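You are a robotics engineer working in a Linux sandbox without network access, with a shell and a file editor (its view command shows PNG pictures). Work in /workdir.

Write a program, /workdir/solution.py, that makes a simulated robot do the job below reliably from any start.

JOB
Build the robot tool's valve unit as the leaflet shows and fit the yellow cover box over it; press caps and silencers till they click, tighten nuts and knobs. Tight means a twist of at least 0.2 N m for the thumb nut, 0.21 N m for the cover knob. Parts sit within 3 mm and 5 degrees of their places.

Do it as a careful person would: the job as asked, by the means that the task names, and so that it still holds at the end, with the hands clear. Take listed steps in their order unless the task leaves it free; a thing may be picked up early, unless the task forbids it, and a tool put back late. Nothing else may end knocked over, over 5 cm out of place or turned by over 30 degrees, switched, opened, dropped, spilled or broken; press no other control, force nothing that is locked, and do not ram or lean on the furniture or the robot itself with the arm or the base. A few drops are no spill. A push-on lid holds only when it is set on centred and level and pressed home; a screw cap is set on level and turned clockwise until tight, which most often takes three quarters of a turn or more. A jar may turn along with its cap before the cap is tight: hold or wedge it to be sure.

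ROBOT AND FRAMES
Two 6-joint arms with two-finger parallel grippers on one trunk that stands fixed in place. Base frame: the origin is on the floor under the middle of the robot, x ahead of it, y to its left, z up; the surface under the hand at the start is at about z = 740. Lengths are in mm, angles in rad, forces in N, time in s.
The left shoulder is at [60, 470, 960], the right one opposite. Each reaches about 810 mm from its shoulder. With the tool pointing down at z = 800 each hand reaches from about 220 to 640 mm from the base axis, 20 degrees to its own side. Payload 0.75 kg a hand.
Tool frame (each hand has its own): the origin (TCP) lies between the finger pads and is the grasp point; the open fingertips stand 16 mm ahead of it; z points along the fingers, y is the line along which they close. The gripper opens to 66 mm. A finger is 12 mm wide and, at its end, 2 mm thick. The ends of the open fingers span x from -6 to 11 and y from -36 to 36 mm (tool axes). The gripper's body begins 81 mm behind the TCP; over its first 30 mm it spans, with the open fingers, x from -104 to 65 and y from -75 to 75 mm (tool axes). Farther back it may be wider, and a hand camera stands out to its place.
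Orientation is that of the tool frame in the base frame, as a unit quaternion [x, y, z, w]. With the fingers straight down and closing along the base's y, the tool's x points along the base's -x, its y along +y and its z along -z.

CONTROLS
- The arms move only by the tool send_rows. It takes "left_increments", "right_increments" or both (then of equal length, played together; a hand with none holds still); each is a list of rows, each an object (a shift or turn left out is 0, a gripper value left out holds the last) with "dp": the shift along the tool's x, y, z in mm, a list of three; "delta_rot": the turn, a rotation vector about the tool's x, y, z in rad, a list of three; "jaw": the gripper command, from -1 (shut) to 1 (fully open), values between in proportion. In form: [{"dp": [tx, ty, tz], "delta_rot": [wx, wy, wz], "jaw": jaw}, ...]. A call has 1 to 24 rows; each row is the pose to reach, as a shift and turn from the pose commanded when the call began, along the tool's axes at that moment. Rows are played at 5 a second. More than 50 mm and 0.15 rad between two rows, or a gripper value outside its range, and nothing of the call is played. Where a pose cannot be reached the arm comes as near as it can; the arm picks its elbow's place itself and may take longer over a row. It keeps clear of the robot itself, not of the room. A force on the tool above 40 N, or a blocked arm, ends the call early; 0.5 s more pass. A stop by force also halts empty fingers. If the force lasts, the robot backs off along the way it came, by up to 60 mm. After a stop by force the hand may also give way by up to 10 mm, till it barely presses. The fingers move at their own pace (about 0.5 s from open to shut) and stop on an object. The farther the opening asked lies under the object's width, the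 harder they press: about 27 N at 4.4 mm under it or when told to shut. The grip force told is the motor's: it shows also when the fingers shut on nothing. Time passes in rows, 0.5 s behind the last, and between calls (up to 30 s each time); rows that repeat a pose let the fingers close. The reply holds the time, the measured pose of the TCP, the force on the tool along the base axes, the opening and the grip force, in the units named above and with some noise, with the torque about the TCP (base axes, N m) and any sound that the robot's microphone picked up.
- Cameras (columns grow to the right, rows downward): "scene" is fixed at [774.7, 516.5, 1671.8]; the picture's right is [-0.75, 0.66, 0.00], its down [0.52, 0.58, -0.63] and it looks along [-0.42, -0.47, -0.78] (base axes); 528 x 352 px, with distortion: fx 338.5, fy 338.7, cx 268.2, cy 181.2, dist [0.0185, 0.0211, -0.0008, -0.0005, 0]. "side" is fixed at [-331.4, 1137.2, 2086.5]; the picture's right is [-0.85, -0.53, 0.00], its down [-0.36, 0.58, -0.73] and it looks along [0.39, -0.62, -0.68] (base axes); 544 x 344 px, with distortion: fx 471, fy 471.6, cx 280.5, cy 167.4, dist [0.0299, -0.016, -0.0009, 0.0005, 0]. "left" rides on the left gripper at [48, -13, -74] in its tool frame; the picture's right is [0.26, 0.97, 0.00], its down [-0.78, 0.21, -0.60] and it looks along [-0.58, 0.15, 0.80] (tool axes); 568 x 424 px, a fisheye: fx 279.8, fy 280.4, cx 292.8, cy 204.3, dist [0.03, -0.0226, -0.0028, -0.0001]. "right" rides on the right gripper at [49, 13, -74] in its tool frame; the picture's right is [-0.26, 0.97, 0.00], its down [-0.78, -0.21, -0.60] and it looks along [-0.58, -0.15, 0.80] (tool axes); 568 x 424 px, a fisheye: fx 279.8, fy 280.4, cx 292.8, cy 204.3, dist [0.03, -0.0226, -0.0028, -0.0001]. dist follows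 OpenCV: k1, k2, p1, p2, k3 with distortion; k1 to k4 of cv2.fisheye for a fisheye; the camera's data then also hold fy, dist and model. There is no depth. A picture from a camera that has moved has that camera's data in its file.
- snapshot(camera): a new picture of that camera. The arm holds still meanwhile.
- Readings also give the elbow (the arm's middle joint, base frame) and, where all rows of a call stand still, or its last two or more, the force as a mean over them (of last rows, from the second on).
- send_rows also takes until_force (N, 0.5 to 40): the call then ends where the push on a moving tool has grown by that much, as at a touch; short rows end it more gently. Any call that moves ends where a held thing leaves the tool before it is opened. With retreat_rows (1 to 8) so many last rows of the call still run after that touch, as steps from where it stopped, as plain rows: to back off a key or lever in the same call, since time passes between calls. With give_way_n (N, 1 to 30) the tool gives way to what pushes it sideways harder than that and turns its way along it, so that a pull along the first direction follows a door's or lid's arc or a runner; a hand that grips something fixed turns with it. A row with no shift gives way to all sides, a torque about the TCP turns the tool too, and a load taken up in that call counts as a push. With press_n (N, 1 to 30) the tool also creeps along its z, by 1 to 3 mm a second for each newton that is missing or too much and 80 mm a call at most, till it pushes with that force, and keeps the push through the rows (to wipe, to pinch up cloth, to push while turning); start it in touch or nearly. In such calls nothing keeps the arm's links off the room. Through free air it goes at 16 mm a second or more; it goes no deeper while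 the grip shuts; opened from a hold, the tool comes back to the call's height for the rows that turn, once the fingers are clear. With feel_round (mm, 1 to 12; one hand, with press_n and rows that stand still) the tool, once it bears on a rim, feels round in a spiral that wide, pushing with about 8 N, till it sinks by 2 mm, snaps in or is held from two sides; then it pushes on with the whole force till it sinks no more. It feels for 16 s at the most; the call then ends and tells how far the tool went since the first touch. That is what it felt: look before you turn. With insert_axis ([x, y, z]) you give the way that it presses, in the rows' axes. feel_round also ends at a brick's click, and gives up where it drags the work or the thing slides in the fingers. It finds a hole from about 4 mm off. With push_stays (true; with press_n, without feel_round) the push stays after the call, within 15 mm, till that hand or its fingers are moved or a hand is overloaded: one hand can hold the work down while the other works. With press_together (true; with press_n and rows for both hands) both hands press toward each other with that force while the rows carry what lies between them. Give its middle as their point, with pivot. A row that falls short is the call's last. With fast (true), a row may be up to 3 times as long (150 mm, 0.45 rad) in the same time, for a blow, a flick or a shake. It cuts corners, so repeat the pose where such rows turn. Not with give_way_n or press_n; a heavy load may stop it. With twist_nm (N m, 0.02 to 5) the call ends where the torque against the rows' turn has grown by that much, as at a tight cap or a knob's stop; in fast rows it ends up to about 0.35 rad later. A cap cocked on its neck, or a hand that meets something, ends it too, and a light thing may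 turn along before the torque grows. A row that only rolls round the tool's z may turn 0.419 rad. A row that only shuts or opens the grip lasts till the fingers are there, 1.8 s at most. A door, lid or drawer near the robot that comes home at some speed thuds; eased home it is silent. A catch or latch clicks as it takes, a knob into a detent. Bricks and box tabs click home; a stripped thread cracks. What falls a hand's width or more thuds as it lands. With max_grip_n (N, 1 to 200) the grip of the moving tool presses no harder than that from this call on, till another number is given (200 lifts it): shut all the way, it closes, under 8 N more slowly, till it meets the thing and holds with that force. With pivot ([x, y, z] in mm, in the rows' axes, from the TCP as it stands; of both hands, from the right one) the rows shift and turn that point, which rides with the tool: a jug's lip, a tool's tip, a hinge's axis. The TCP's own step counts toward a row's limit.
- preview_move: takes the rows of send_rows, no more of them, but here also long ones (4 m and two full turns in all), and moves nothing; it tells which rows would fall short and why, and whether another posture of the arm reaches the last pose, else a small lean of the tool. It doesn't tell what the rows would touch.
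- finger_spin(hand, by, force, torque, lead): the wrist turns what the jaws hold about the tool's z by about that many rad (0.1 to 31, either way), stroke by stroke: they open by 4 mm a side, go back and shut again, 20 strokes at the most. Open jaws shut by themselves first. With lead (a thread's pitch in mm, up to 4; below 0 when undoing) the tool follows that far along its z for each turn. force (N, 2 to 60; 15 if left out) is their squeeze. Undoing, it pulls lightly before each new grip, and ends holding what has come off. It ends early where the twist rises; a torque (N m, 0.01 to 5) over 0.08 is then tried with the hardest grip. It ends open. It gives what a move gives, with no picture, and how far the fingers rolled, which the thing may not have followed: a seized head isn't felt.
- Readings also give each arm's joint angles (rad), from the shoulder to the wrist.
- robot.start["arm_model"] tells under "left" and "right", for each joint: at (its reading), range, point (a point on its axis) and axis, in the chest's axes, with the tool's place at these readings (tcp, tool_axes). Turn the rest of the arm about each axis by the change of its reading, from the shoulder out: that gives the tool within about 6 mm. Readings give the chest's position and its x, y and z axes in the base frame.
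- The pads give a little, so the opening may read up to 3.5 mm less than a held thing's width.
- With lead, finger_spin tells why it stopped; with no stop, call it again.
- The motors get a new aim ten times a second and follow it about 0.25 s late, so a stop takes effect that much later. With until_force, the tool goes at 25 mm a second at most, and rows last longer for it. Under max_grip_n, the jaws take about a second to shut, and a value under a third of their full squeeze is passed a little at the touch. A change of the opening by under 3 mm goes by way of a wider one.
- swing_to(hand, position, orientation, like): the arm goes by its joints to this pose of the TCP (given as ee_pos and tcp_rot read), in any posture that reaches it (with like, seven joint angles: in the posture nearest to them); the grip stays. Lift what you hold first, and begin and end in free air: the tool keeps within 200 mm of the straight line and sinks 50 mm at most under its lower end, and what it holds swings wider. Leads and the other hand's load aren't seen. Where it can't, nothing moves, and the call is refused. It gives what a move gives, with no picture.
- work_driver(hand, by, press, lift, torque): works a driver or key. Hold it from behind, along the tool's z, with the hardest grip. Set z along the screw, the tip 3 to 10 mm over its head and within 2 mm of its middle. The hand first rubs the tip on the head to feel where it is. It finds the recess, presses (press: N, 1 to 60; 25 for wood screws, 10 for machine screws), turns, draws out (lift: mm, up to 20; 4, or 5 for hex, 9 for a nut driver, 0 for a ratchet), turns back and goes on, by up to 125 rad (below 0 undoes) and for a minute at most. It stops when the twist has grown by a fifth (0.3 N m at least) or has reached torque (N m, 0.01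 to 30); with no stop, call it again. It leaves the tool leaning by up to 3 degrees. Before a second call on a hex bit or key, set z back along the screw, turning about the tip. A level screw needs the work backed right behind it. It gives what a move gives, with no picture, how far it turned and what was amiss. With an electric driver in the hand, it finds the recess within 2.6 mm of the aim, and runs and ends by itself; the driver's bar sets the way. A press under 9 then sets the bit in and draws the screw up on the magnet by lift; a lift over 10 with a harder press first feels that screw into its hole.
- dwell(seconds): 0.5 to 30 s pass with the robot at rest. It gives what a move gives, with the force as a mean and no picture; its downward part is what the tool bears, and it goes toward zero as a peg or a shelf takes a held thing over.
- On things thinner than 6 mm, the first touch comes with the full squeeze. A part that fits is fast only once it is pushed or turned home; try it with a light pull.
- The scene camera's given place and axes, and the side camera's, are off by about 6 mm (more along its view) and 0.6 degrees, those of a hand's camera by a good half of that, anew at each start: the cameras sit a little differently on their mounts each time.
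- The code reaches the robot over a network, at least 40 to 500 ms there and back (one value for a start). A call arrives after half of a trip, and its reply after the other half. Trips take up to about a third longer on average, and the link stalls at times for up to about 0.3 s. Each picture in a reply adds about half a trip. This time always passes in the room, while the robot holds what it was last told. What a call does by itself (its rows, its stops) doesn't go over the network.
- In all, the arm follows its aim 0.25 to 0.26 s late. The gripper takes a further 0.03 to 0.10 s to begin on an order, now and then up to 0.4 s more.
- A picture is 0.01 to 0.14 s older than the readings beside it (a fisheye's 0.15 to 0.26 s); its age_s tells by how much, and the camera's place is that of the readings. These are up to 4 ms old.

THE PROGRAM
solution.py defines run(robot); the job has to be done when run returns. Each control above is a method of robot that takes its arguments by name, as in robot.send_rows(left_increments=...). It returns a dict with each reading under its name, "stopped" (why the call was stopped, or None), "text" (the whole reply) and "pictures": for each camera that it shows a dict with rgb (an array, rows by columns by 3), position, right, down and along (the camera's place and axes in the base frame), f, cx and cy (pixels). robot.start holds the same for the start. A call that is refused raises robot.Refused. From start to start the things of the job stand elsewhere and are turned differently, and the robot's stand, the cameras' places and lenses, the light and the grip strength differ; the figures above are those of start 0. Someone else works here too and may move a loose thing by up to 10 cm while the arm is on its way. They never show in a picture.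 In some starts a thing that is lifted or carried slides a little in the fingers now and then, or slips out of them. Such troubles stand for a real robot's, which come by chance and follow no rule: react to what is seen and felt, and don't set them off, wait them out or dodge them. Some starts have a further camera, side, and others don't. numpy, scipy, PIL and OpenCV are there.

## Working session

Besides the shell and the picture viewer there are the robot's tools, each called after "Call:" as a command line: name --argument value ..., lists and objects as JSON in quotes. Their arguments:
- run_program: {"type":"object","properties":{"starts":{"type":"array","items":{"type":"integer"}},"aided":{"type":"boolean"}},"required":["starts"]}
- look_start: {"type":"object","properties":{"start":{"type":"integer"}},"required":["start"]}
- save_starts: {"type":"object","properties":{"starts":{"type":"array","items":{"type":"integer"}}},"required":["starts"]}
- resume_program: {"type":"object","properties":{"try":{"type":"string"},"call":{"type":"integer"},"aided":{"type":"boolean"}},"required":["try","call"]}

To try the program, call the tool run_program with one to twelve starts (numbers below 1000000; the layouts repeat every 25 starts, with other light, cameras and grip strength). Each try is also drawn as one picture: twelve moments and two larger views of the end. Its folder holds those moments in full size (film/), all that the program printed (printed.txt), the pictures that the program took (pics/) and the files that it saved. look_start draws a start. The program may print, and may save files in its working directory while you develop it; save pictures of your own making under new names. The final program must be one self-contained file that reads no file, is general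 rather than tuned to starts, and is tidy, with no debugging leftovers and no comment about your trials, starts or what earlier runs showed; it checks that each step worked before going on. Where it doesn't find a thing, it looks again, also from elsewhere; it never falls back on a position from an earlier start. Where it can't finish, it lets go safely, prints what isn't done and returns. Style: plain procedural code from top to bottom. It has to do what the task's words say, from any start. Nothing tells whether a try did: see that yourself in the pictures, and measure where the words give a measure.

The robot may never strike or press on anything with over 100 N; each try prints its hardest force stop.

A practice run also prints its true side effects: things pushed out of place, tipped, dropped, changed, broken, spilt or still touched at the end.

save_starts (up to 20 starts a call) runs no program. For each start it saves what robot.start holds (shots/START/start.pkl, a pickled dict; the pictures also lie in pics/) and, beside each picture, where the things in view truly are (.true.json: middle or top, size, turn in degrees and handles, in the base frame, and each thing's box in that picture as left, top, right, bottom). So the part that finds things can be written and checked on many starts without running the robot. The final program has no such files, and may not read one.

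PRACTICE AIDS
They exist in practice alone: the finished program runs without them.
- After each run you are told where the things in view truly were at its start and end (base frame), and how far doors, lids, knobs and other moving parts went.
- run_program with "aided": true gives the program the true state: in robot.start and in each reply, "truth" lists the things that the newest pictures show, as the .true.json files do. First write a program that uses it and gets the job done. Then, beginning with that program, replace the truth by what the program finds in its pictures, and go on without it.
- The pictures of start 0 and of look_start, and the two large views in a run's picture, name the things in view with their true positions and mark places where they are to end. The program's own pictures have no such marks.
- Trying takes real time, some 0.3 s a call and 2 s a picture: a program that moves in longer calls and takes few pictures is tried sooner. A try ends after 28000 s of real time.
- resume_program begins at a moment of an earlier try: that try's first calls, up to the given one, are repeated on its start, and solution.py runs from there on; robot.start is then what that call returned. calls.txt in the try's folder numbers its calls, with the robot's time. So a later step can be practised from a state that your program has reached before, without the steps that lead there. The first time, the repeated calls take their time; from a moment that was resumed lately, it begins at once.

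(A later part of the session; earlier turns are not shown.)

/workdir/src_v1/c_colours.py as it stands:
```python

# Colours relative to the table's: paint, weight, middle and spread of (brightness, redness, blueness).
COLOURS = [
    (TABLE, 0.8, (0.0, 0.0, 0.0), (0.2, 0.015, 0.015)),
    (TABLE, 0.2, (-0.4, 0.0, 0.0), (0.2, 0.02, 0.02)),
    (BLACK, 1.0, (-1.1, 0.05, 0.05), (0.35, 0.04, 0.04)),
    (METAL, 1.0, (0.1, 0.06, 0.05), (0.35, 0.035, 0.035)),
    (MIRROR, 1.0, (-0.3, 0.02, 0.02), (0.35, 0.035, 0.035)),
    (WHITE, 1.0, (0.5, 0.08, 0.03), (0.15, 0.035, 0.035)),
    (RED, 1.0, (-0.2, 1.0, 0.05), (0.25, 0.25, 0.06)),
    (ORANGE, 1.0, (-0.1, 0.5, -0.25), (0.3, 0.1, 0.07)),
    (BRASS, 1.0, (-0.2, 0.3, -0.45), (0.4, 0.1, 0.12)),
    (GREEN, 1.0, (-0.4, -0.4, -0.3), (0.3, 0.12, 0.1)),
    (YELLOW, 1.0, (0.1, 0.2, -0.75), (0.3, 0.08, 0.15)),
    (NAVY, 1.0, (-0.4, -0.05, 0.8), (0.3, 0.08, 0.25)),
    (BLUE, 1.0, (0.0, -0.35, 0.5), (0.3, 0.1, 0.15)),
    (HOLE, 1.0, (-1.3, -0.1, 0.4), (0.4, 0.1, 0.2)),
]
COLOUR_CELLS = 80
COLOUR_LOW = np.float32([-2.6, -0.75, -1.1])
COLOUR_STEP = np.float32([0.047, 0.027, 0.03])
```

```bash
cd /workdir; cat src/i_handle.py src/j_run.py src/z_dev.py dev/vis_head.py
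```

```text
# ------------------------------------------------------------------ taking a part and setting it down

def fit_roughly_at(job, view, part, prior, reach, frame=None):
    around = [own_fingers(job, view)] + scene_of(job, part)
    frame = part["pose"] if frame is None else frame
    found = fit_roughly(view, part["kind"]["model"], frame, around, part["kind"]["middle"], prior, reach)
    say("   fit", part["kind"]["name"], "%.2f" % found["share"], found["count"], gaps(inverse(prior["frame"]) @ found["pose"] @ inverse(frame) @ prior["frame"]) / UNITS, np.sqrt(np.diag(found["doubt"])) / UNITS)  # DEV
    trace_fit(view, part["kind"]["model"], found["pose"], around)  # DEV
    return found


def sight_part(job, view, part):
    """Measures a loose part anew from close by; returns whether it is there."""
    kind = part["kind"]
    turning = len(kind["turns"]) < 24 or part["pose"][2, 2] < 0.9
    found = fit_roughly_at(job, view, part, standing_leeway(kind, part["pose"], 6, 1.2, 6 * DEG if turning else 0.001), 24)
    expect(job, view, scene_of(job, part))
    backing = support([view], kind["model"], found["pose"])
    say("   support %.2f" % (backing["total"] / (backing["area"] + 1)), backing["area"])  # DEV
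    if found["share"] < 0.45 or backing["total"] < -0.2 * backing["area"]:
        return False
    part["pose"] = found["pose"]
    return True


def sight_held(job, view, part):
    """Measures how a part sits in the hand."""
    tool = own_fingers(job, view)[1]
    prior = leeway(tool @ pose(PAD), (1.0, 0.7, 1.2), np.array([1.2, 3, 1.2]) * DEG)
    found = fit_roughly_at(job, view, part, prior, 12, tool @ part["as_taken"])
    if found["share"] < 0.6 or found["strayed"] > 4:
        prior = leeway(tool @ pose(PAD), (5, 1.0, 5), np.array([2, 12, 2]) * DEG)
        slid = fit_roughly_at(job, view, part, prior, 36, tool @ part["as_taken"])
        if slid["share"] > found["share"] + 0.05:
            found, part["as_taken"] = slid, inverse(tool) @ slid["pose"]
    if found["share"] > 0.4:
        part["in_hand"] = inverse(tool) @ found["pose"]


def fixture_shift(job, view, part, frame):
    """By what this very picture shows the fixture to be off, with a part at a pose in front of it."""
    around = [own_fingers(job, view), (part["kind"]["model"], frame)] + scene_of(job, part)[1:]
    prior = leeway(pose(view["pose"][:3, 3]), 2.5, 0.3 * DEG)
    found = fit_roughly(view, FIXTURE, job["fixture"], around, (0, 0, DECK), prior, 12)
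    say("   fixture", "%.2f" % found["share"], found["count"], gaps(inverse(prior["frame"]) @ found["pose"] @ inverse(job["fixture"]) @ prior["frame"]) / UNITS, np.sqrt(np.diag(found["doubt"])) / UNITS)  # DEV
    trace_fit(view, FIXTURE, found["pose"], around)  # DEV
    return found["pose"] @ inverse(job["fixture"]) if found["share"] > 0.45 and found["count"] > 60 else np.eye(4)


def go(job, arm, goal, pace=12.0, opening=None, **options):
    """Straight to a pose nearby."""
    return play(job, arm, straight(tool_of(arm), goal, pace), opening, **options)


def come_down(job, arm, goal, height, tolerance, opening=None):
    """Down to a height above a pose, correcting its aim on the way till it is right above it."""
    for left in (4, 2, 1, 0):
        go(job, arm, shifted(goal, Z * (height + left)), 10, opening)
        if length((tool_of(arm) - goal)[:2, 3]) < tolerance and abs((tool_of(arm) - goal)[2, 3] - height - 2) < 3:
            break


def lower(job, arm, goal, pace, **options):
    """Straight down from right above the goal."""
    above = shifted(goal, Z * (tool_of(arm) - goal)[2, 3])
    return play(job, arm, straight(above, goal, pace), **options)


def press(job, arm, force, rows=6, **options):
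    """Pushes straight down with a force."""
    down = -tool_of(arm)[2, :3]
    reply = note(job, job["robot"].send_rows(**{arm["hand"] + "_increments": [dict(dp=[0, 0, 0])] * rows},
                                             press_n=force, insert_axis=down.tolist(), **options))
    trace_call(job, arm, tool_of(arm), reply, dict(options, press=force), rows)  # DEV
    lose_track(arm, force)
    return reply


def holds(arm, grip):
    return -4.5 < arm["width"] - grip["width"] < 3


def let_go(job, arm, opening, height):
    """Opens the fingers and draws them up."""
    play(job, arm, [tool_of(arm)] * 3, opening, learn=False)
    arm["held"] = None
    goal = within_reach(arm, shifted(tool_of(arm), Z * height), 0.01)
    play(job, arm, straight(tool_of(arm), goal, 12) + [goal])


def viewpoint(arm, kind, frame, tool):
    """The pose above a grip from which the camera sees the whole part."""
    behind = carry(inverse(tool) @ frame, kind["corners"])[:, 0].max()
    hover = shifted(tool, Z * rise_for(kind, frame, tool))
    return within_reach(arm, shifted(hover, (unit(tool[:3, 0] * (1, 1, 0)) + Z) * max(behind - 45, 0)), 0.02)


def pick(job, move):
    """Takes a part; returns whether the hand holds it."""
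    arm, part, grip = move["arm"], move["part"], move["grip"]
    kind, part["pose"] = part["kind"], move["source"]
    if not travel(job, arm, viewpoint(arm, kind, part["pose"], part["pose"] @ grip["tool"]), OPEN):
        return False
    view = look(job, arm)
    if not sight_part(job, view, part):
        search(job, arm, part, view)
        return False
    change = gaps(inverse(move["source"]) @ part["pose"])
    if length(change[:3]) > 9 or length(change[3:]) > 12 * DEG:
        return False
    tool = part["pose"] @ grip["tool"]
    come_down(job, arm, tool, rise_for(kind, part["pose"], tool) - 16, 1.6, move["opening"])
    lower(job, arm, tool, 7)
    if length((tool_of(arm) - tool)[:3, 3]) > 1.8:
        play(job, arm, [tool], learn=False)
    play(job, arm, [tool] * 4, 0, learn=False)
    off = gaps(pose(-PAD) @ inverse(tool_of(arm)) @ tool @ pose(PAD))
    part["in_hand"] = part["as_taken"] = pose(PAD + off[:3] * (1, 0, 1), Y * off[4]) @ pose(-PAD) @ inverse(grip["tool"])
    if holds(arm, grip):
        arm["held"] = part
        go(job, arm, shifted(tool, Z * 30))
    if not holds(arm, grip):
        let_go(job, arm, move["opening"], 45)
    return arm["held"] is part


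def height_over(arm, part, seat):
    return (tool_of(arm) @ part["in_hand"] - seat)[2, 3]


def aim_at_seat(job, move, height):
    """Holds the part above its seat and looks; returns the seat as that picture shows it."""
    arm, part = move["arm"], move["part"]
    goal = shifted(move["seat"] @ inverse(part["in_hand"]), Z * height)
    play(job, arm, straight(tool_of(arm), goal, 8) + [goal])
    view = look(job, arm)
    sight_held(job, view, part)
    return fixture_shift(job, view, part, tool_of(arm) @ part["in_hand"]) @ move["seat"]


def seat_part(job, move):
    """Lowers the held part into its seat, feeling for it where it sticks; returns whether it went in."""
    arm, part = move["arm"], move["part"]
    kind = part["kind"]
    depth = kind["entry"] if kind["fixing"] == "screw" else 0
    for attempt in range(4):
        seat = aim_at_seat(job, move, kind["entry"] + 11)
        if not holds(arm, move["grip"]):
            return False
        goal = seat @ inverse(part["in_hand"])
        come_down(job, arm, goal, kind["entry"] + 2, 0.7)
        heard = lower(job, arm, shifted(goal, Z * (depth - 3)), 3.5, learn=False)["text"]
        say("   left", (tool_of(arm) - goal)[:3, 3])  # DEV
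        if height_over(arm, part, seat) > depth + 4:
            heard += press(job, arm, 8, feel_round=4)["text"]
            say("   left", (tool_of(arm) - goal)[:3, 3])  # DEV
        if kind["fixing"] == "click" and "snap" not in heard:
            heard += press(job, arm, 20)["text"]
            say("   left", (tool_of(arm) - goal)[:3, 3])  # DEV
        if "snap" in heard if kind["fixing"] == "click" else height_over(arm, part, seat) < depth + 2.5:
            return True
    return False


def tighten(job, move):
    arm = move["arm"]
    for _ in range(4):
        reply = note(job, job["robot"].finger_spin(hand=arm["hand"], by=31, force=15, torque=0.3, lead=1.25))
        trace_call(job, arm, move["seat"] @ move["grip"]["tool"], reply, "spin", 0)  # DEV
        if reply["stopped"]:
            break
    lose_track(arm)
    return True


def put(job, move):
    """Sets the held part down where the move ends; returns whether it is now fitted."""
    arm, part = move["arm"], move["part"]
    kind, goal = part["kind"], move["seat"] @ inverse(part["in_hand"])
    travel(job, arm, shifted(goal, Z * (move["final"] * kind["entry"] + 24)))
    if move["final"]:
        part["placed"] = seat_part(job, move)
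        if part["placed"] and kind["fixing"] == "screw":
            tighten(job, move)
    else:
        sight_held(job, look(job, arm), part)
        goal = move["seat"] @ inverse(part["in_hand"])
        come_down(job, arm, goal, 5, 3)
        lower(job, arm, shifted(goal, -Z * 2.5), 3.5, learn=False)
    part["pose"] = move["seat"]
    let_go(job, arm, move["release"], rise_for(kind, part["pose"], goal))
    if move["final"]:
        view = look(job, arm)
        seat = fixture_shift(job, view, part, move["seat"]) @ move["seat"]
        fit_roughly_at(job, view, part, leeway(pose(carry(seat, kind["middle"])), 3, 3 * DEG), 18, seat)
    return part["placed"]


def search(job, arm, part, view):
    say("   LOST", part["kind"]["name"])  # DEV
    job["parts"] = [each for each in job["parts"] if each is not part]
    views = [view]
    for yaw in (-0.5, 0.5):
        goal = aimed_at(arm, part["pose"][:3, 3], 330, bearing(arm, part["pose"][:3, 3]) + yaw, 0)
        if travel(job, arm, within_reach(arm, goal), OPEN):
            views.append(look(job, arm))
    for view in views:
        expect(job, view, scene_of(job))
    find_parts(job, views, (part["kind"],))


def install(job, kind, seat):
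    """Brings a part of a kind to a seat, by way of the table where it needs a new grip; returns whether it is fitted."""
    for _ in range(8):
        moves = [plan_move(job, part, seat) for part in job["parts"] if part["kind"] is kind and not part["placed"]]
        if not moves:
            return False
        move = min(moves, key=lambda each: each["cost"])
        trace_move(move)  # DEV
        if not np.isfinite(move["cost"]):
            return False
        if pick(job, move) and put(job, move):
            return True
    return False

# ------------------------------------------------------------------ the job

def explore(robot):
    """Calibrates the arms and finds everything on the table."""
    job = dict(robot=robot, parts=[], **{hand: new_arm(robot.start, hand) for hand in HANDS})
    job["fixture_guess"] = guess_fixture(robot.start["pictures"]["scene"])
    job["fixture"] = pose((*job["fixture_guess"][:2], TABLE_Z))
    job["others"] = [(ROBOT_BASE, np.eye(4)), (UNEXPLORED, job["fixture"])]
    views = []
    for hand in HANDS:
        views += calibration_tour(job, job[hand]) + survey_tour(job, job[hand])
    find_fittings(job, placed_anew(job, views))
    for kinds in FAMILIES:
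        find_parts(job, views, kinds)
    trace_parts(job)  # DEV
    return job


def assemble(job):
    for kind in STEPS:
        for seat in kind["seats"][sum(part["kind"] is kind and part["placed"] for part in job["parts"]):]:
            checkpoint(job)  # DEV
            if not install(job, kind, seat):
                print("Not done: the", kind["name"], "and all that follows it.")
                return


def run(robot):
    job = explore(robot)
    assemble(job)
    for hand in HANDS:
        travel(job, job[hand], PARKED[hand], OPEN)
import os,pickle,time,sys
_log=None; UNITS=np.array([1,1,1,DEG,DEG,DEG]); _t0=time.time()
def say(*a):
    global _log
    if _log is None: _log=open('trace.txt','w'); np.set_printoptions(precision=2,suppress=True,linewidth=200)
    print(*a,file=_log,flush=True)
def extra(r):
    keys=('time_s','left_','right_','chest','left joints','right joints','stops so far')
    return ' | '.join(l for l in r['text'].split('\n') if l.strip() and not l.startswith(keys) and l!=r['stopped'])
def trace_call(job,arm,goal,reply,options,rows):
    job['calls']=job.get('calls',0)+1; h=arm['hand']; T=tool_of(arm)
    say('  #%d t=%.0f %s'%(job['calls'],reply['time_s'],h[0]),'%2d'%rows,sys._getframe(2).f_code.co_name,T[:3,3].round(1),'off',(T[:3,3]-goal[:3,3]).round(1),'%.1f deg'%(length(turn_of(inverse(goal)@T))/DEG),'F',np.round(reply[h+'_contact_force']),'w',reply[h+'_width'],'g',reply[h+'_finger_force'],options or '',reply['stopped'] or '',extra(reply))
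    job.setdefault('log',[]).append((job['calls'],h,arm['joints'],arm['command'],joints_for(arm,goal),0,reply[h+'_contact_force'],reply[h+'_wrist_torque']))
def trace_picture(job,arm,picture,view):
    job['calls']=job.get('calls',0)+1; n=job['npic']=job.get('npic',-1)+1; view['n']=n
    os.makedirs('v',exist_ok=True)
    pickle.dump(dict(picture=picture,joints=view['joints'],hand=arm['hand'],width=arm['width'],pose=view['pose'],job=strip(job,('sights','log'))),open('v/%03d.pkl'%n,'wb'))
    say('  #%d picture %d %s'%(job['calls'],n,arm['hand']))
MODELS=dict(ROBOT_BASE=ROBOT_BASE,RACK=RACK,LEAFLET=LEAFLET,BAR_REST=BAR_REST,UNEXPLORED=UNEXPLORED)
def strip(x,drop=()):
    if isinstance(x,dict): return {k:(v['name'] if k=='kind' else [([n for n in MODELS if MODELS[n] is m][0],f) for m,f in v] if k=='others' else strip(v,drop)) for k,v in x.items() if k not in('robot','model','edges','view','views','tries')+drop}
    if isinstance(x,list): return [strip(v,drop) for v in x]
    return x
def unstrip(j,robot=None):
    j['robot']=robot; j['others']=[(MODELS[n],f) for n,f in j['others']]
    for p in j['parts']: p['kind']=[k for k in STEPS if k['name']==p['kind']][0]
    for h in HANDS:
        if j[h]['held']: j[h]['held']=[p for p in j['parts'] if np.allclose(p['pose'],j[h]['held']['pose'])][0]
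    return j
def checkpoint(job):
    os.makedirs('c',exist_ok=True); pickle.dump(strip(job),open('c/%d.pkl'%job['calls'],'wb'))
    say('CHECKPOINT',job['calls'],'cpu %.0f real %.0f'%(time.process_time(),time.time()-_t0))
def trace_move(m):
    p=m['part']; g=m['grip']['tool']
    say('== plan',p['kind']['name'],m['arm']['hand'],'cost %.1f'%m['cost'],'final' if m['final'] else 'REGRIP','w',m['grip']['width'],'tilt %.0f>%.0f'%tuple(angle_between((F@g)[:3,2],-Z)/DEG for F in(m['source'],m['seat'])),m['source'][:3,3].round(),m['seat'][:3,3].round(),m['opening'],m['release'])
def trace_parts(job):
    say('fixture',job['fixture'][:2,3],turn_of(job['fixture'])[2]/DEG)
    U=np.r_[[DEG]*6,1,1,1,[DEG]*3,1,1,1,DEG,DEG]
    for h in HANDS: say(h,job[h]['errors']/U)
    for p in job['parts']: say('part %-15s'%p['kind']['name'],carry(p['pose'],p['kind']['middle']).round(1),'yaw %.0f'%(np.arctan2(p['pose'][1,0],p['pose'][0,0])/DEG),'LYING' if p['pose'][2,2]<.9 else '','mean %.2f area %.0f'%(p['total']/p['area'],p['area']),p['rivals'])
    say('parts',len(job['parts']))
def trace_fit(view,model,frame,around):
    if 'n' not in view: return
    if 'im' not in view: view['im']=view['rgb'].copy()
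    e=outline(view,model,frame,around,3.0)
    for u in np.round(project(view,carry(frame,e['points']))).astype(int): view['im'][u[1],u[0]]=(255,0,255)
    cv2.imwrite('v/%03d.png'%view['n'],view['im'][:,:,::-1])
NAMES={'air valve':VALVE,'exhaust silencer':SILENCER,'blanking block':BLOCK,'clamp bar':BAR,'thumb nut':NUT,'solenoid coil':COIL,'coil cap':CAP,'yellow cover':COVER,'cover knob':KNOB}
def truth_parts(th):
    out=[]
    for t in th:
        k=NAMES[t['name']]; F=pose((*t['centre'][:2],740),Z*(t['yaw']+90)*DEG)
        out.append(dict(kind=k,pose=F@(k['rests'][0] if t['tilt']<30 else k['rests'][-1]),placed=False,truth=t))
    return out
def resume(robot,run,call):
    job=unstrip(pickle.load(open('/workdir/runs/%s/c/%d.pkl'%(run,call),'rb')),robot); job['log']=[]
    for h in HANDS:
        if 'sag' in job[h]: job[h]['command']=job[h]['command']-job[h].pop('sag')
    return job
import sys,glob; sys.path.insert(0,'/workdir/dev')
for f in sorted(glob.glob('/workdir/src/[a-z]_*.py')): exec(compile(open(f).read(),f,'exec'))
```

```bash
cd /workdir; cat src/c_colours.py src/d_vision.py
```

```text
# The paints' colours relative to the table's: paint, weight, middle and spread of (brightness, redness, blueness).
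COLOURS = [
    (TABLE, 0.85, (0.06, 0.02, 0.03), (0.14, 0.14, 0.17)),
    (TABLE, 0.15, (-0.35, 0.10, 0.10), (0.25, 0.20, 0.25)),
    (BLACK, 0.40, (-1.29, 0.42, 0.33), (0.32, 0.38, 0.52)),
    (BLACK, 0.28, (-0.62, 1.03, 0.63), (0.21, 0.17, 0.27)),
    (BLACK, 0.27, (-0.85, 0.65, 1.01), (0.23, 0.19, 0.26)),
    (BLACK, 0.05, (-0.80, 1.50, -2.0), (0.35, 0.30, 0.70)),
    (METAL, 1.00, (0.31, 1.10, 0.69), (0.26, 0.24, 0.30)),
    (MIRROR, 0.26, (-0.40, -0.38, 2.28), (0.22, 0.65, 0.38)),
    (MIRROR, 0.37, (-0.17, 0.06, 0.11), (0.16, 0.30, 0.27)),
    (MIRROR, 0.37, (-0.14, 0.75, 0.81), (0.28, 0.28, 0.68)),
    (WHITE, 1.00, (0.52, 1.00, 0.60), (0.18, 0.38, 0.38)),
    (RED, 0.43, (-0.12, 3.59, -2.06), (0.22, 0.18, 0.32)),
    (RED, 0.57, (-0.19, 3.54, -0.31), (0.36, 0.26, 0.42)),
    (ORANGE, 1.00, (-0.38, 2.73, -2.37), (0.33, 0.16, 0.19)),
    (BRASS, 0.74, (-0.22, 2.40, -2.87), (0.38, 0.22, 0.15)),
    (BRASS, 0.26, (-0.14, 1.45, -2.40), (0.71, 0.59, 0.36)),
    (GREEN, 1.00, (-0.41, -2.86, -2.51), (0.36, 0.20, 0.20)),
    (YELLOW, 1.00, (0.08, 2.04, -3.38), (0.24, 0.18, 0.15)),
    (NAVY, 1.00, (-0.33, -1.36, 3.46), (0.24, 0.62, 0.22)),
    (BLUE, 1.00, (-0.14, -2.49, 3.07), (0.30, 0.18, 0.16)),
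    (HOLE, 0.50, (-2.00, 0.27, 0.19), (0.80, 0.40, 0.50)),
    (HOLE, 0.50, (-1.41, -2.03, 3.17), (0.28, 0.30, 0.20)),
]
COLOUR_LOW, COLOUR_STEP, COLOUR_CELLS = np.float32([-2.4, -3.4, -3.8]), np.float32([0.14, 0.15, 0.15]), (24, 51, 52)

# ------------------------------------------------------------------ pictures

def project(view, points):
    """Pixels of points in the base frame."""
    local = (points - view["pose"][:3, 3]) @ view["pose"][:3, :3]
    k = view["dist"]
    off = np.hypot(local[..., 0], local[..., 1]) + 1e-9
    angle = np.arctan2(off, local[..., 2])
    if view["model"] == "fisheye":
        square = np.minimum(angle, 1.3) ** 2
        bent = angle * (1 + square * (k[0] + square * (k[1] + square * (k[2] + square * k[3]))))
    else:
        flat = np.tan(np.minimum(angle, 1.2))
        bent = flat * (1 + flat ** 2 * (k[0] + flat ** 2 * k[1]))
    return local[..., :2] * (bent / off)[..., None] * view["focal"] + view["centre"]


def rays(view, pixels):
    """Unit directions in the base frame through pixels of a hand camera."""
    flat = (pixels - view["centre"]) / view["focal"]
    k = view["dist"]
    bent = np.hypot(flat[..., 0], flat[..., 1]) + 1e-9
    angle = bent
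    for _ in range(4):
        square = np.minimum(angle, 1.3) ** 2
        angle = bent / (1 + square * (k[0] + square * (k[1] + square * (k[2] + square * k[3]))))
    local = np.concatenate([flat * (np.sin(angle) / bent)[..., None], np.cos(angle)[..., None]], -1)
    return local @ view["pose"][:3, :3].T


def on_table(view, ways):
    """Whether rays from the camera end on the table."""
    eye = view["pose"][:3, 3]
    ends = eye + ways * ((TABLE_Z - eye[2]) / np.minimum(ways[..., 2], -1e-3))[..., None]
    return ((ends[..., :2] > view["span"][0]) & (ends[..., :2] < view["span"][1])).all(-1)


def in_picture(view, pixels, margin=3):
    rows, columns = view["rgb"].shape[:2]
    return ((pixels > margin).all(-1) & (pixels < (columns - 1 - margin, rows - 1 - margin)).all(-1)
            & (np.linalg.norm(pixels - view["centre"], axis=-1) < 1.03 * view["focal"][0] - margin))


def colour_table():
    """The chance of each paint in every cell of a grid over brightness, redness and blueness."""
    grid = COLOUR_LOW + COLOUR_STEP * np.indices(COLOUR_CELLS).reshape(3, -1).T
    density = np.full((len(grid), OTHER + 1), 1e-5, np.float32)
    density[:, OTHER] = 0.004
    for paint, weight, middle, spread in COLOURS:
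        density[:, paint] += weight / np.prod(spread) * (1 + (((grid - middle) / spread) ** 2).sum(1) / 5) ** -4 / 14
    return density / density.sum(1, keepdims=True)


CHANCE = colour_table()
LIKENESS = np.sqrt(CHANCE / CHANCE.max(1, keepdims=True))
LIKENESS[:, OTHER] = 0.7
PASSES_FOR = np.eye(OTHER + 1, dtype=np.float32)
PASSES_FOR[[WHITE, METAL, TABLE, METAL, WHITE, BLACK], [METAL, WHITE, MIRROR, MIRROR, MIRROR, MIRROR]] = 1, 1, 0.6, 0.6, 0.4, 0.1
ODDS = np.log(CHANCE @ PASSES_FOR + 0.04)
ODDS[:, OTHER] = -0.5


def colour_features(rgb, table_colour):
    """Brightness, redness and blueness, all relative to the table's colour."""
    red, green, blue = np.moveaxis(rgb / np.float32(table_colour), -1, 0)
    mean = (red + green + blue) / 3
    return np.stack([np.log(mean + 0.05)] + [np.arcsinh(20 * (tint - green) / (mean + 0.3)) for tint in (red, blue)], -1)


def make_view(picture, camera_pose, span, former_table):
    """A picture with its lens, its pose, and the colour cell of every pixel."""
    smooth = cv2.GaussianBlur(picture["rgb"].astype(np.float32), (0, 0), 0.6)
    view = dict(rgb=np.uint8(smooth + 0.5), pose=camera_pose, span=span, model=picture["model"], dist=picture["dist"],
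                focal=np.array([picture["f"], picture["fy"]]), centre=np.array([picture["cx"], picture["cy"]]))
    pixels = np.mgrid[0:smooth.shape[1]:5, 0:smooth.shape[0]:5].reshape(2, -1).T
    colours = smooth[pixels[:, 1], pixels[:, 0]] + 1
    tint = colours[:, [0, 2]] / colours[:, 1:2]
    usable = on_table(view, rays(view, pixels)) & (colours[:, 1] > 62) & (colours[:, 1] < 245)
    if former_table is None:
        usable &= (abs(tint - (0.95, 0.92)) < 0.25).all(1)
        former_table = np.median(colours[usable], 0)
    usable &= (abs(tint - former_table[[0, 2]] / former_table[1]) < 0.035).all(1)
    view["table"] = np.median(colours[usable], 0) if usable.sum() > 200 else former_table
    cell = np.round((colour_features(smooth, view["table"]) - COLOUR_LOW) / COLOUR_STEP).astype(int)
    view["cell"] = np.ravel_multi_index(np.moveaxis(cell, -1, 0), COLOUR_CELLS, mode="clip").astype(np.uint16)
    return view


def cells_at(view, pixels):
    return view["cell"][tuple(np.clip(pixels[..., 1 - k] + 0.5, 0, view["cell"].shape[k] - 1).astype(int) for k in (0, 1))]


def trace(view, scene, way):
    """What rays from the camera meet of a scene, a list of (model, pose): depth, paint and index in the scene."""
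    eye = view["pose"][:3, 3]
    depth = np.full(len(way), np.inf)
    paint = np.where(on_table(view, way), TABLE, OTHER)
    owner = np.full(len(way), -1)
    for index, (model, frame) in enumerate(scene):
        own_way, own_eye = way @ frame[:3, :3], (eye - frame[:3, 3]) @ frame[:3, :3]
        for piece in model:
            to_middle = piece["middle"] - own_eye
            clear = to_middle @ to_middle - piece["radius"] ** 2
            near = np.nonzero(own_way @ to_middle > (np.sqrt(clear) if clear > 0 else -np.inf))[0]
            if len(near):
                slope = own_way[near] @ piece["planes"][:, :3].T + 1e-12
                reach = -(piece["planes"][:, :3] @ own_eye + piece["planes"][:, 3]) / slope
                entries = np.where(slope < 0, reach, -np.inf)
                enter = entries.max(1)
                hit = (enter < np.where(slope > 0, reach, np.inf).min(1)) & (enter > 0) & (enter < depth[near])
                depth[near[hit]], paint[near[hit]], owner[near[hit]] = enter[hit], piece["paint"], index
                if piece["paint"] == METAL:
                    upright = piece["planes"][entries[hit].argmax(1), :3] @ frame[2, :3] < 0.6
                    paint[near[hit][upright]] = MIRROR
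    return depth, paint, owner


def outline(view, model, frame, around, spacing=3.0):
    """The model's edges that the picture should show, with the paints on their two sides."""
    eye = view["pose"][:3, 3]
    own_eye = (eye - frame[:3, 3]) @ frame[:3, :3]
    points, ways = [np.zeros((0, 3))], [np.zeros((0, 3))]
    tags = [np.zeros((0, 2), int)]  # DEV
    for piece in model:
        if piece["edged"]:
            front = (piece["planes"][:, :3] @ own_eye + piece["planes"][:, 3] > 0)[piece["faces"]]
            shown = (front[:, 0] != front[:, 1]) | (front.all(1) & piece["sharp"])
            points.append(piece["points"][shown])
            ways.append(piece["ways"][shown])
            tags.append(np.c_[np.full(shown.sum(), [id(p) for p in model].index(id(piece))), np.nonzero(shown)[0]])  # DEV
    points, ways = np.concatenate(points), np.concatenate(ways)
    pixels = project(view, carry(frame, points))
    along = project(view, carry(frame, points + 0.2 * ways)) - pixels
    normals = unit(along)[:, ::-1] * (1, -1)
    steep = np.linalg.norm(along, axis=1) * np.linalg.norm(points - own_eye, axis=1) < 0.04 * view["focal"][0]
    keep = np.nonzero(in_picture(view, pixels) & ~steep)[0]
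    keep = keep[np.unique(np.floor(pixels[keep] / spacing) @ (1, 1000), return_index=True)[1]]
    points, pixels, normals = points[keep], pixels[keep], normals[keep]
    sides = np.concatenate([pixels - 1.3 * normals, pixels + 1.3 * normals])
    depth, paint, owner = (each.reshape(2, -1) for each in trace(view, [(model, frame)] + around, rays(view, sides)))
    distance = np.linalg.norm(points - own_eye, axis=1)
    seen = (depth.min(0) > 0.975 * distance - 1) & ((owner == 0) & (depth < 1.025 * distance + 1)).any(0)
    crease = (paint[0] == paint[1]) & (abs(np.minimum(depth[0], 1e4) - np.minimum(depth[1], 1e4)) < 0.05 * distance)
    seen &= ~crease | (paint[0] != BLACK)
    return dict(points=points[seen], normals=normals[seen], paints=paint.T[seen], crease=crease[seen],
                tags=np.concatenate(tags)[keep][seen],  # DEV
                )


def match_edges(view, edges, frame, reach):
    """For each edge point the likeliest step in the picture along its normal, and how clear that is."""
    pixels = project(view, carry(frame, edges["points"]))
    offsets = np.arange(-reach - 2.5, reach + 2.6, 0.5)
    line = pixels[:, None] + offsets[:, None] * edges["normals"][:, None]
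    beside = edges["normals"][:, None, ::-1] * (1, -1)
    rgb = view["rgb"].astype(np.float32)
    profile = sum(cv2.remap(rgb, (line + k * beside).astype(np.float32), None, cv2.INTER_LINEAR) for k in (-1, 0, 1)) / 3
    step = np.linalg.norm(profile[:, 2:] - profile[:, :-2], axis=2)[:, 3:-3]
    cells = cells_at(view, line)
    before = LIKENESS[cells[:, :-8], edges["paints"][:, :1]]
    after = LIKENESS[cells[:, 8:], edges["paints"][:, 1:]]
    contrast = step / (profile[:, 4:-4].mean(2) + 40)
    merit = (contrast / (contrast + 0.08) * (0.15 + before) * (0.15 + after))[:, 1:-1]
    peak = (step[:, 1:-1] >= step[:, :-2]) & (step[:, 1:-1] > step[:, 2:]) & (contrast[:, 1:-1] > 0.02)
    best = np.argmax(merit * peak * np.exp(-0.7 * (offsets[5:-5] / reach) ** 2), 1)
    each = np.arange(len(best))
    low, top, high = (step[each, best + k] for k in range(3))
    offset = offsets[5:-5][best] + 0.25 * np.clip((high - low) / np.maximum(2 * top - low - high, 1e-6), -1, 1)
    return pixels + offset[:, None] * edges["normals"], np.minimum((merit * peak)[each, best] / 0.5, 1)


def leeway(frame, shift, turn):
    """How far a fit may stray: along and about the axes of a frame."""
    return dict(frame=frame, spread=np.concatenate([np.broadcast_to(shift, 3), np.broadcast_to(turn, 3)]))


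def fit(view, model, frame, around, prior, reaches=(7, 3.5, 2), expected=None):
    """Moves a model's pose till its edges lie on those of the picture.

    Returns the pose, the share of the edges that were found, their number, and the pose's uncertainty.
    """
    axes, spread = prior["frame"], prior["spread"]
    base = inverse(axes) @ (frame if expected is None else expected)
    start = inverse(axes) @ frame @ inverse(base)
    state = np.concatenate([start[:3, 3], turn_of(start)])
    nudges = np.diag([0.05] * 3 + [5e-4] * 3)
    result = dict(pose=frame, share=0.0, count=0, doubt=np.diag(spread ** 2))
    for reach in reaches:
        edges = outline(view, model, frame, around)
        if len(edges["points"]) < 6:
            return dict(result, share=0.0, count=0)
        target, clear = match_edges(view, edges, frame, reach)
        trust = clear * np.where(edges["crease"], 0.4, 1.0)
        for scale in np.geomspace(reach / 2, max(reach / 6, 0.5), 4):
            frames = np.array([axes @ pose(s[:3], s[3:]) @ base for s in np.vstack([state, state + nudges])])
            points = edges["points"] @ frames[:, :3, :3].transpose(0, 2, 1) + frames[:, None, :3, 3]
            miss = ((project(view, points) - target) * edges["normals"]).sum(-1)
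            slope = (miss[1:] - miss[0]) / np.diag(nudges)[:, None]
            weight = trust / (1 + (miss[0] / scale) ** 2) ** 2 / (2.5 * scale) ** 2
            normal = (slope * weight) @ slope.T + np.diag(spread ** -2.0)
            state = state - np.linalg.solve(normal, slope @ (weight * miss[0]) + state / spread ** 2)
        frame = axes @ pose(state[:3], state[3:]) @ base
        found = np.minimum(2 * clear, 1) * (abs(miss[0]) < 1.2)
        worth = np.where(edges["crease"], 0.3, 1.0)
        result = dict(pose=frame, share=float(found @ worth / worth.sum()), count=int(found.sum()),
                      doubt=np.linalg.inv(normal), strayed=length(state / spread))
        result.update(edges=edges, target=target, weight=weight, miss=miss[0], clear=clear)  # DEV
    return result


def best_shift(view, model, frame, around, reach):
    """The shift in the picture, up to reach pixels, at which the model's edges meet the right paints."""
    edges = outline(view, model, frame, around, spacing=4.0)
    use = np.nonzero(edges["paints"][:, 0] != edges["paints"][:, 1])[0]
    use = use[::1 + len(use) // 300]
    if len(use) < 6:
        return np.zeros(2), 0.0
    pixels, normals = project(view, carry(frame, edges["points"][use])), edges["normals"][use]
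    best, score = np.zeros(2), 0.0
    for step, span in ((3, reach), (1, 3)):
        shifts = best + np.mgrid[-span:span + 1:step, -span:span + 1:step].reshape(2, -1).T
        gap = normals * (1 + 0.6 * step)
        scores = (LIKENESS[cells_at(view, pixels - gap + shifts[:, None]), edges["paints"][use, 0]]
                  * LIKENESS[cells_at(view, pixels + gap + shifts[:, None]), edges["paints"][use, 1]]).mean(1)
        scores *= 1 - 0.1 * (shifts ** 2).sum(1) / reach ** 2
        best, score = shifts[np.argmax(scores)], float(scores.max())
    return best, score
```

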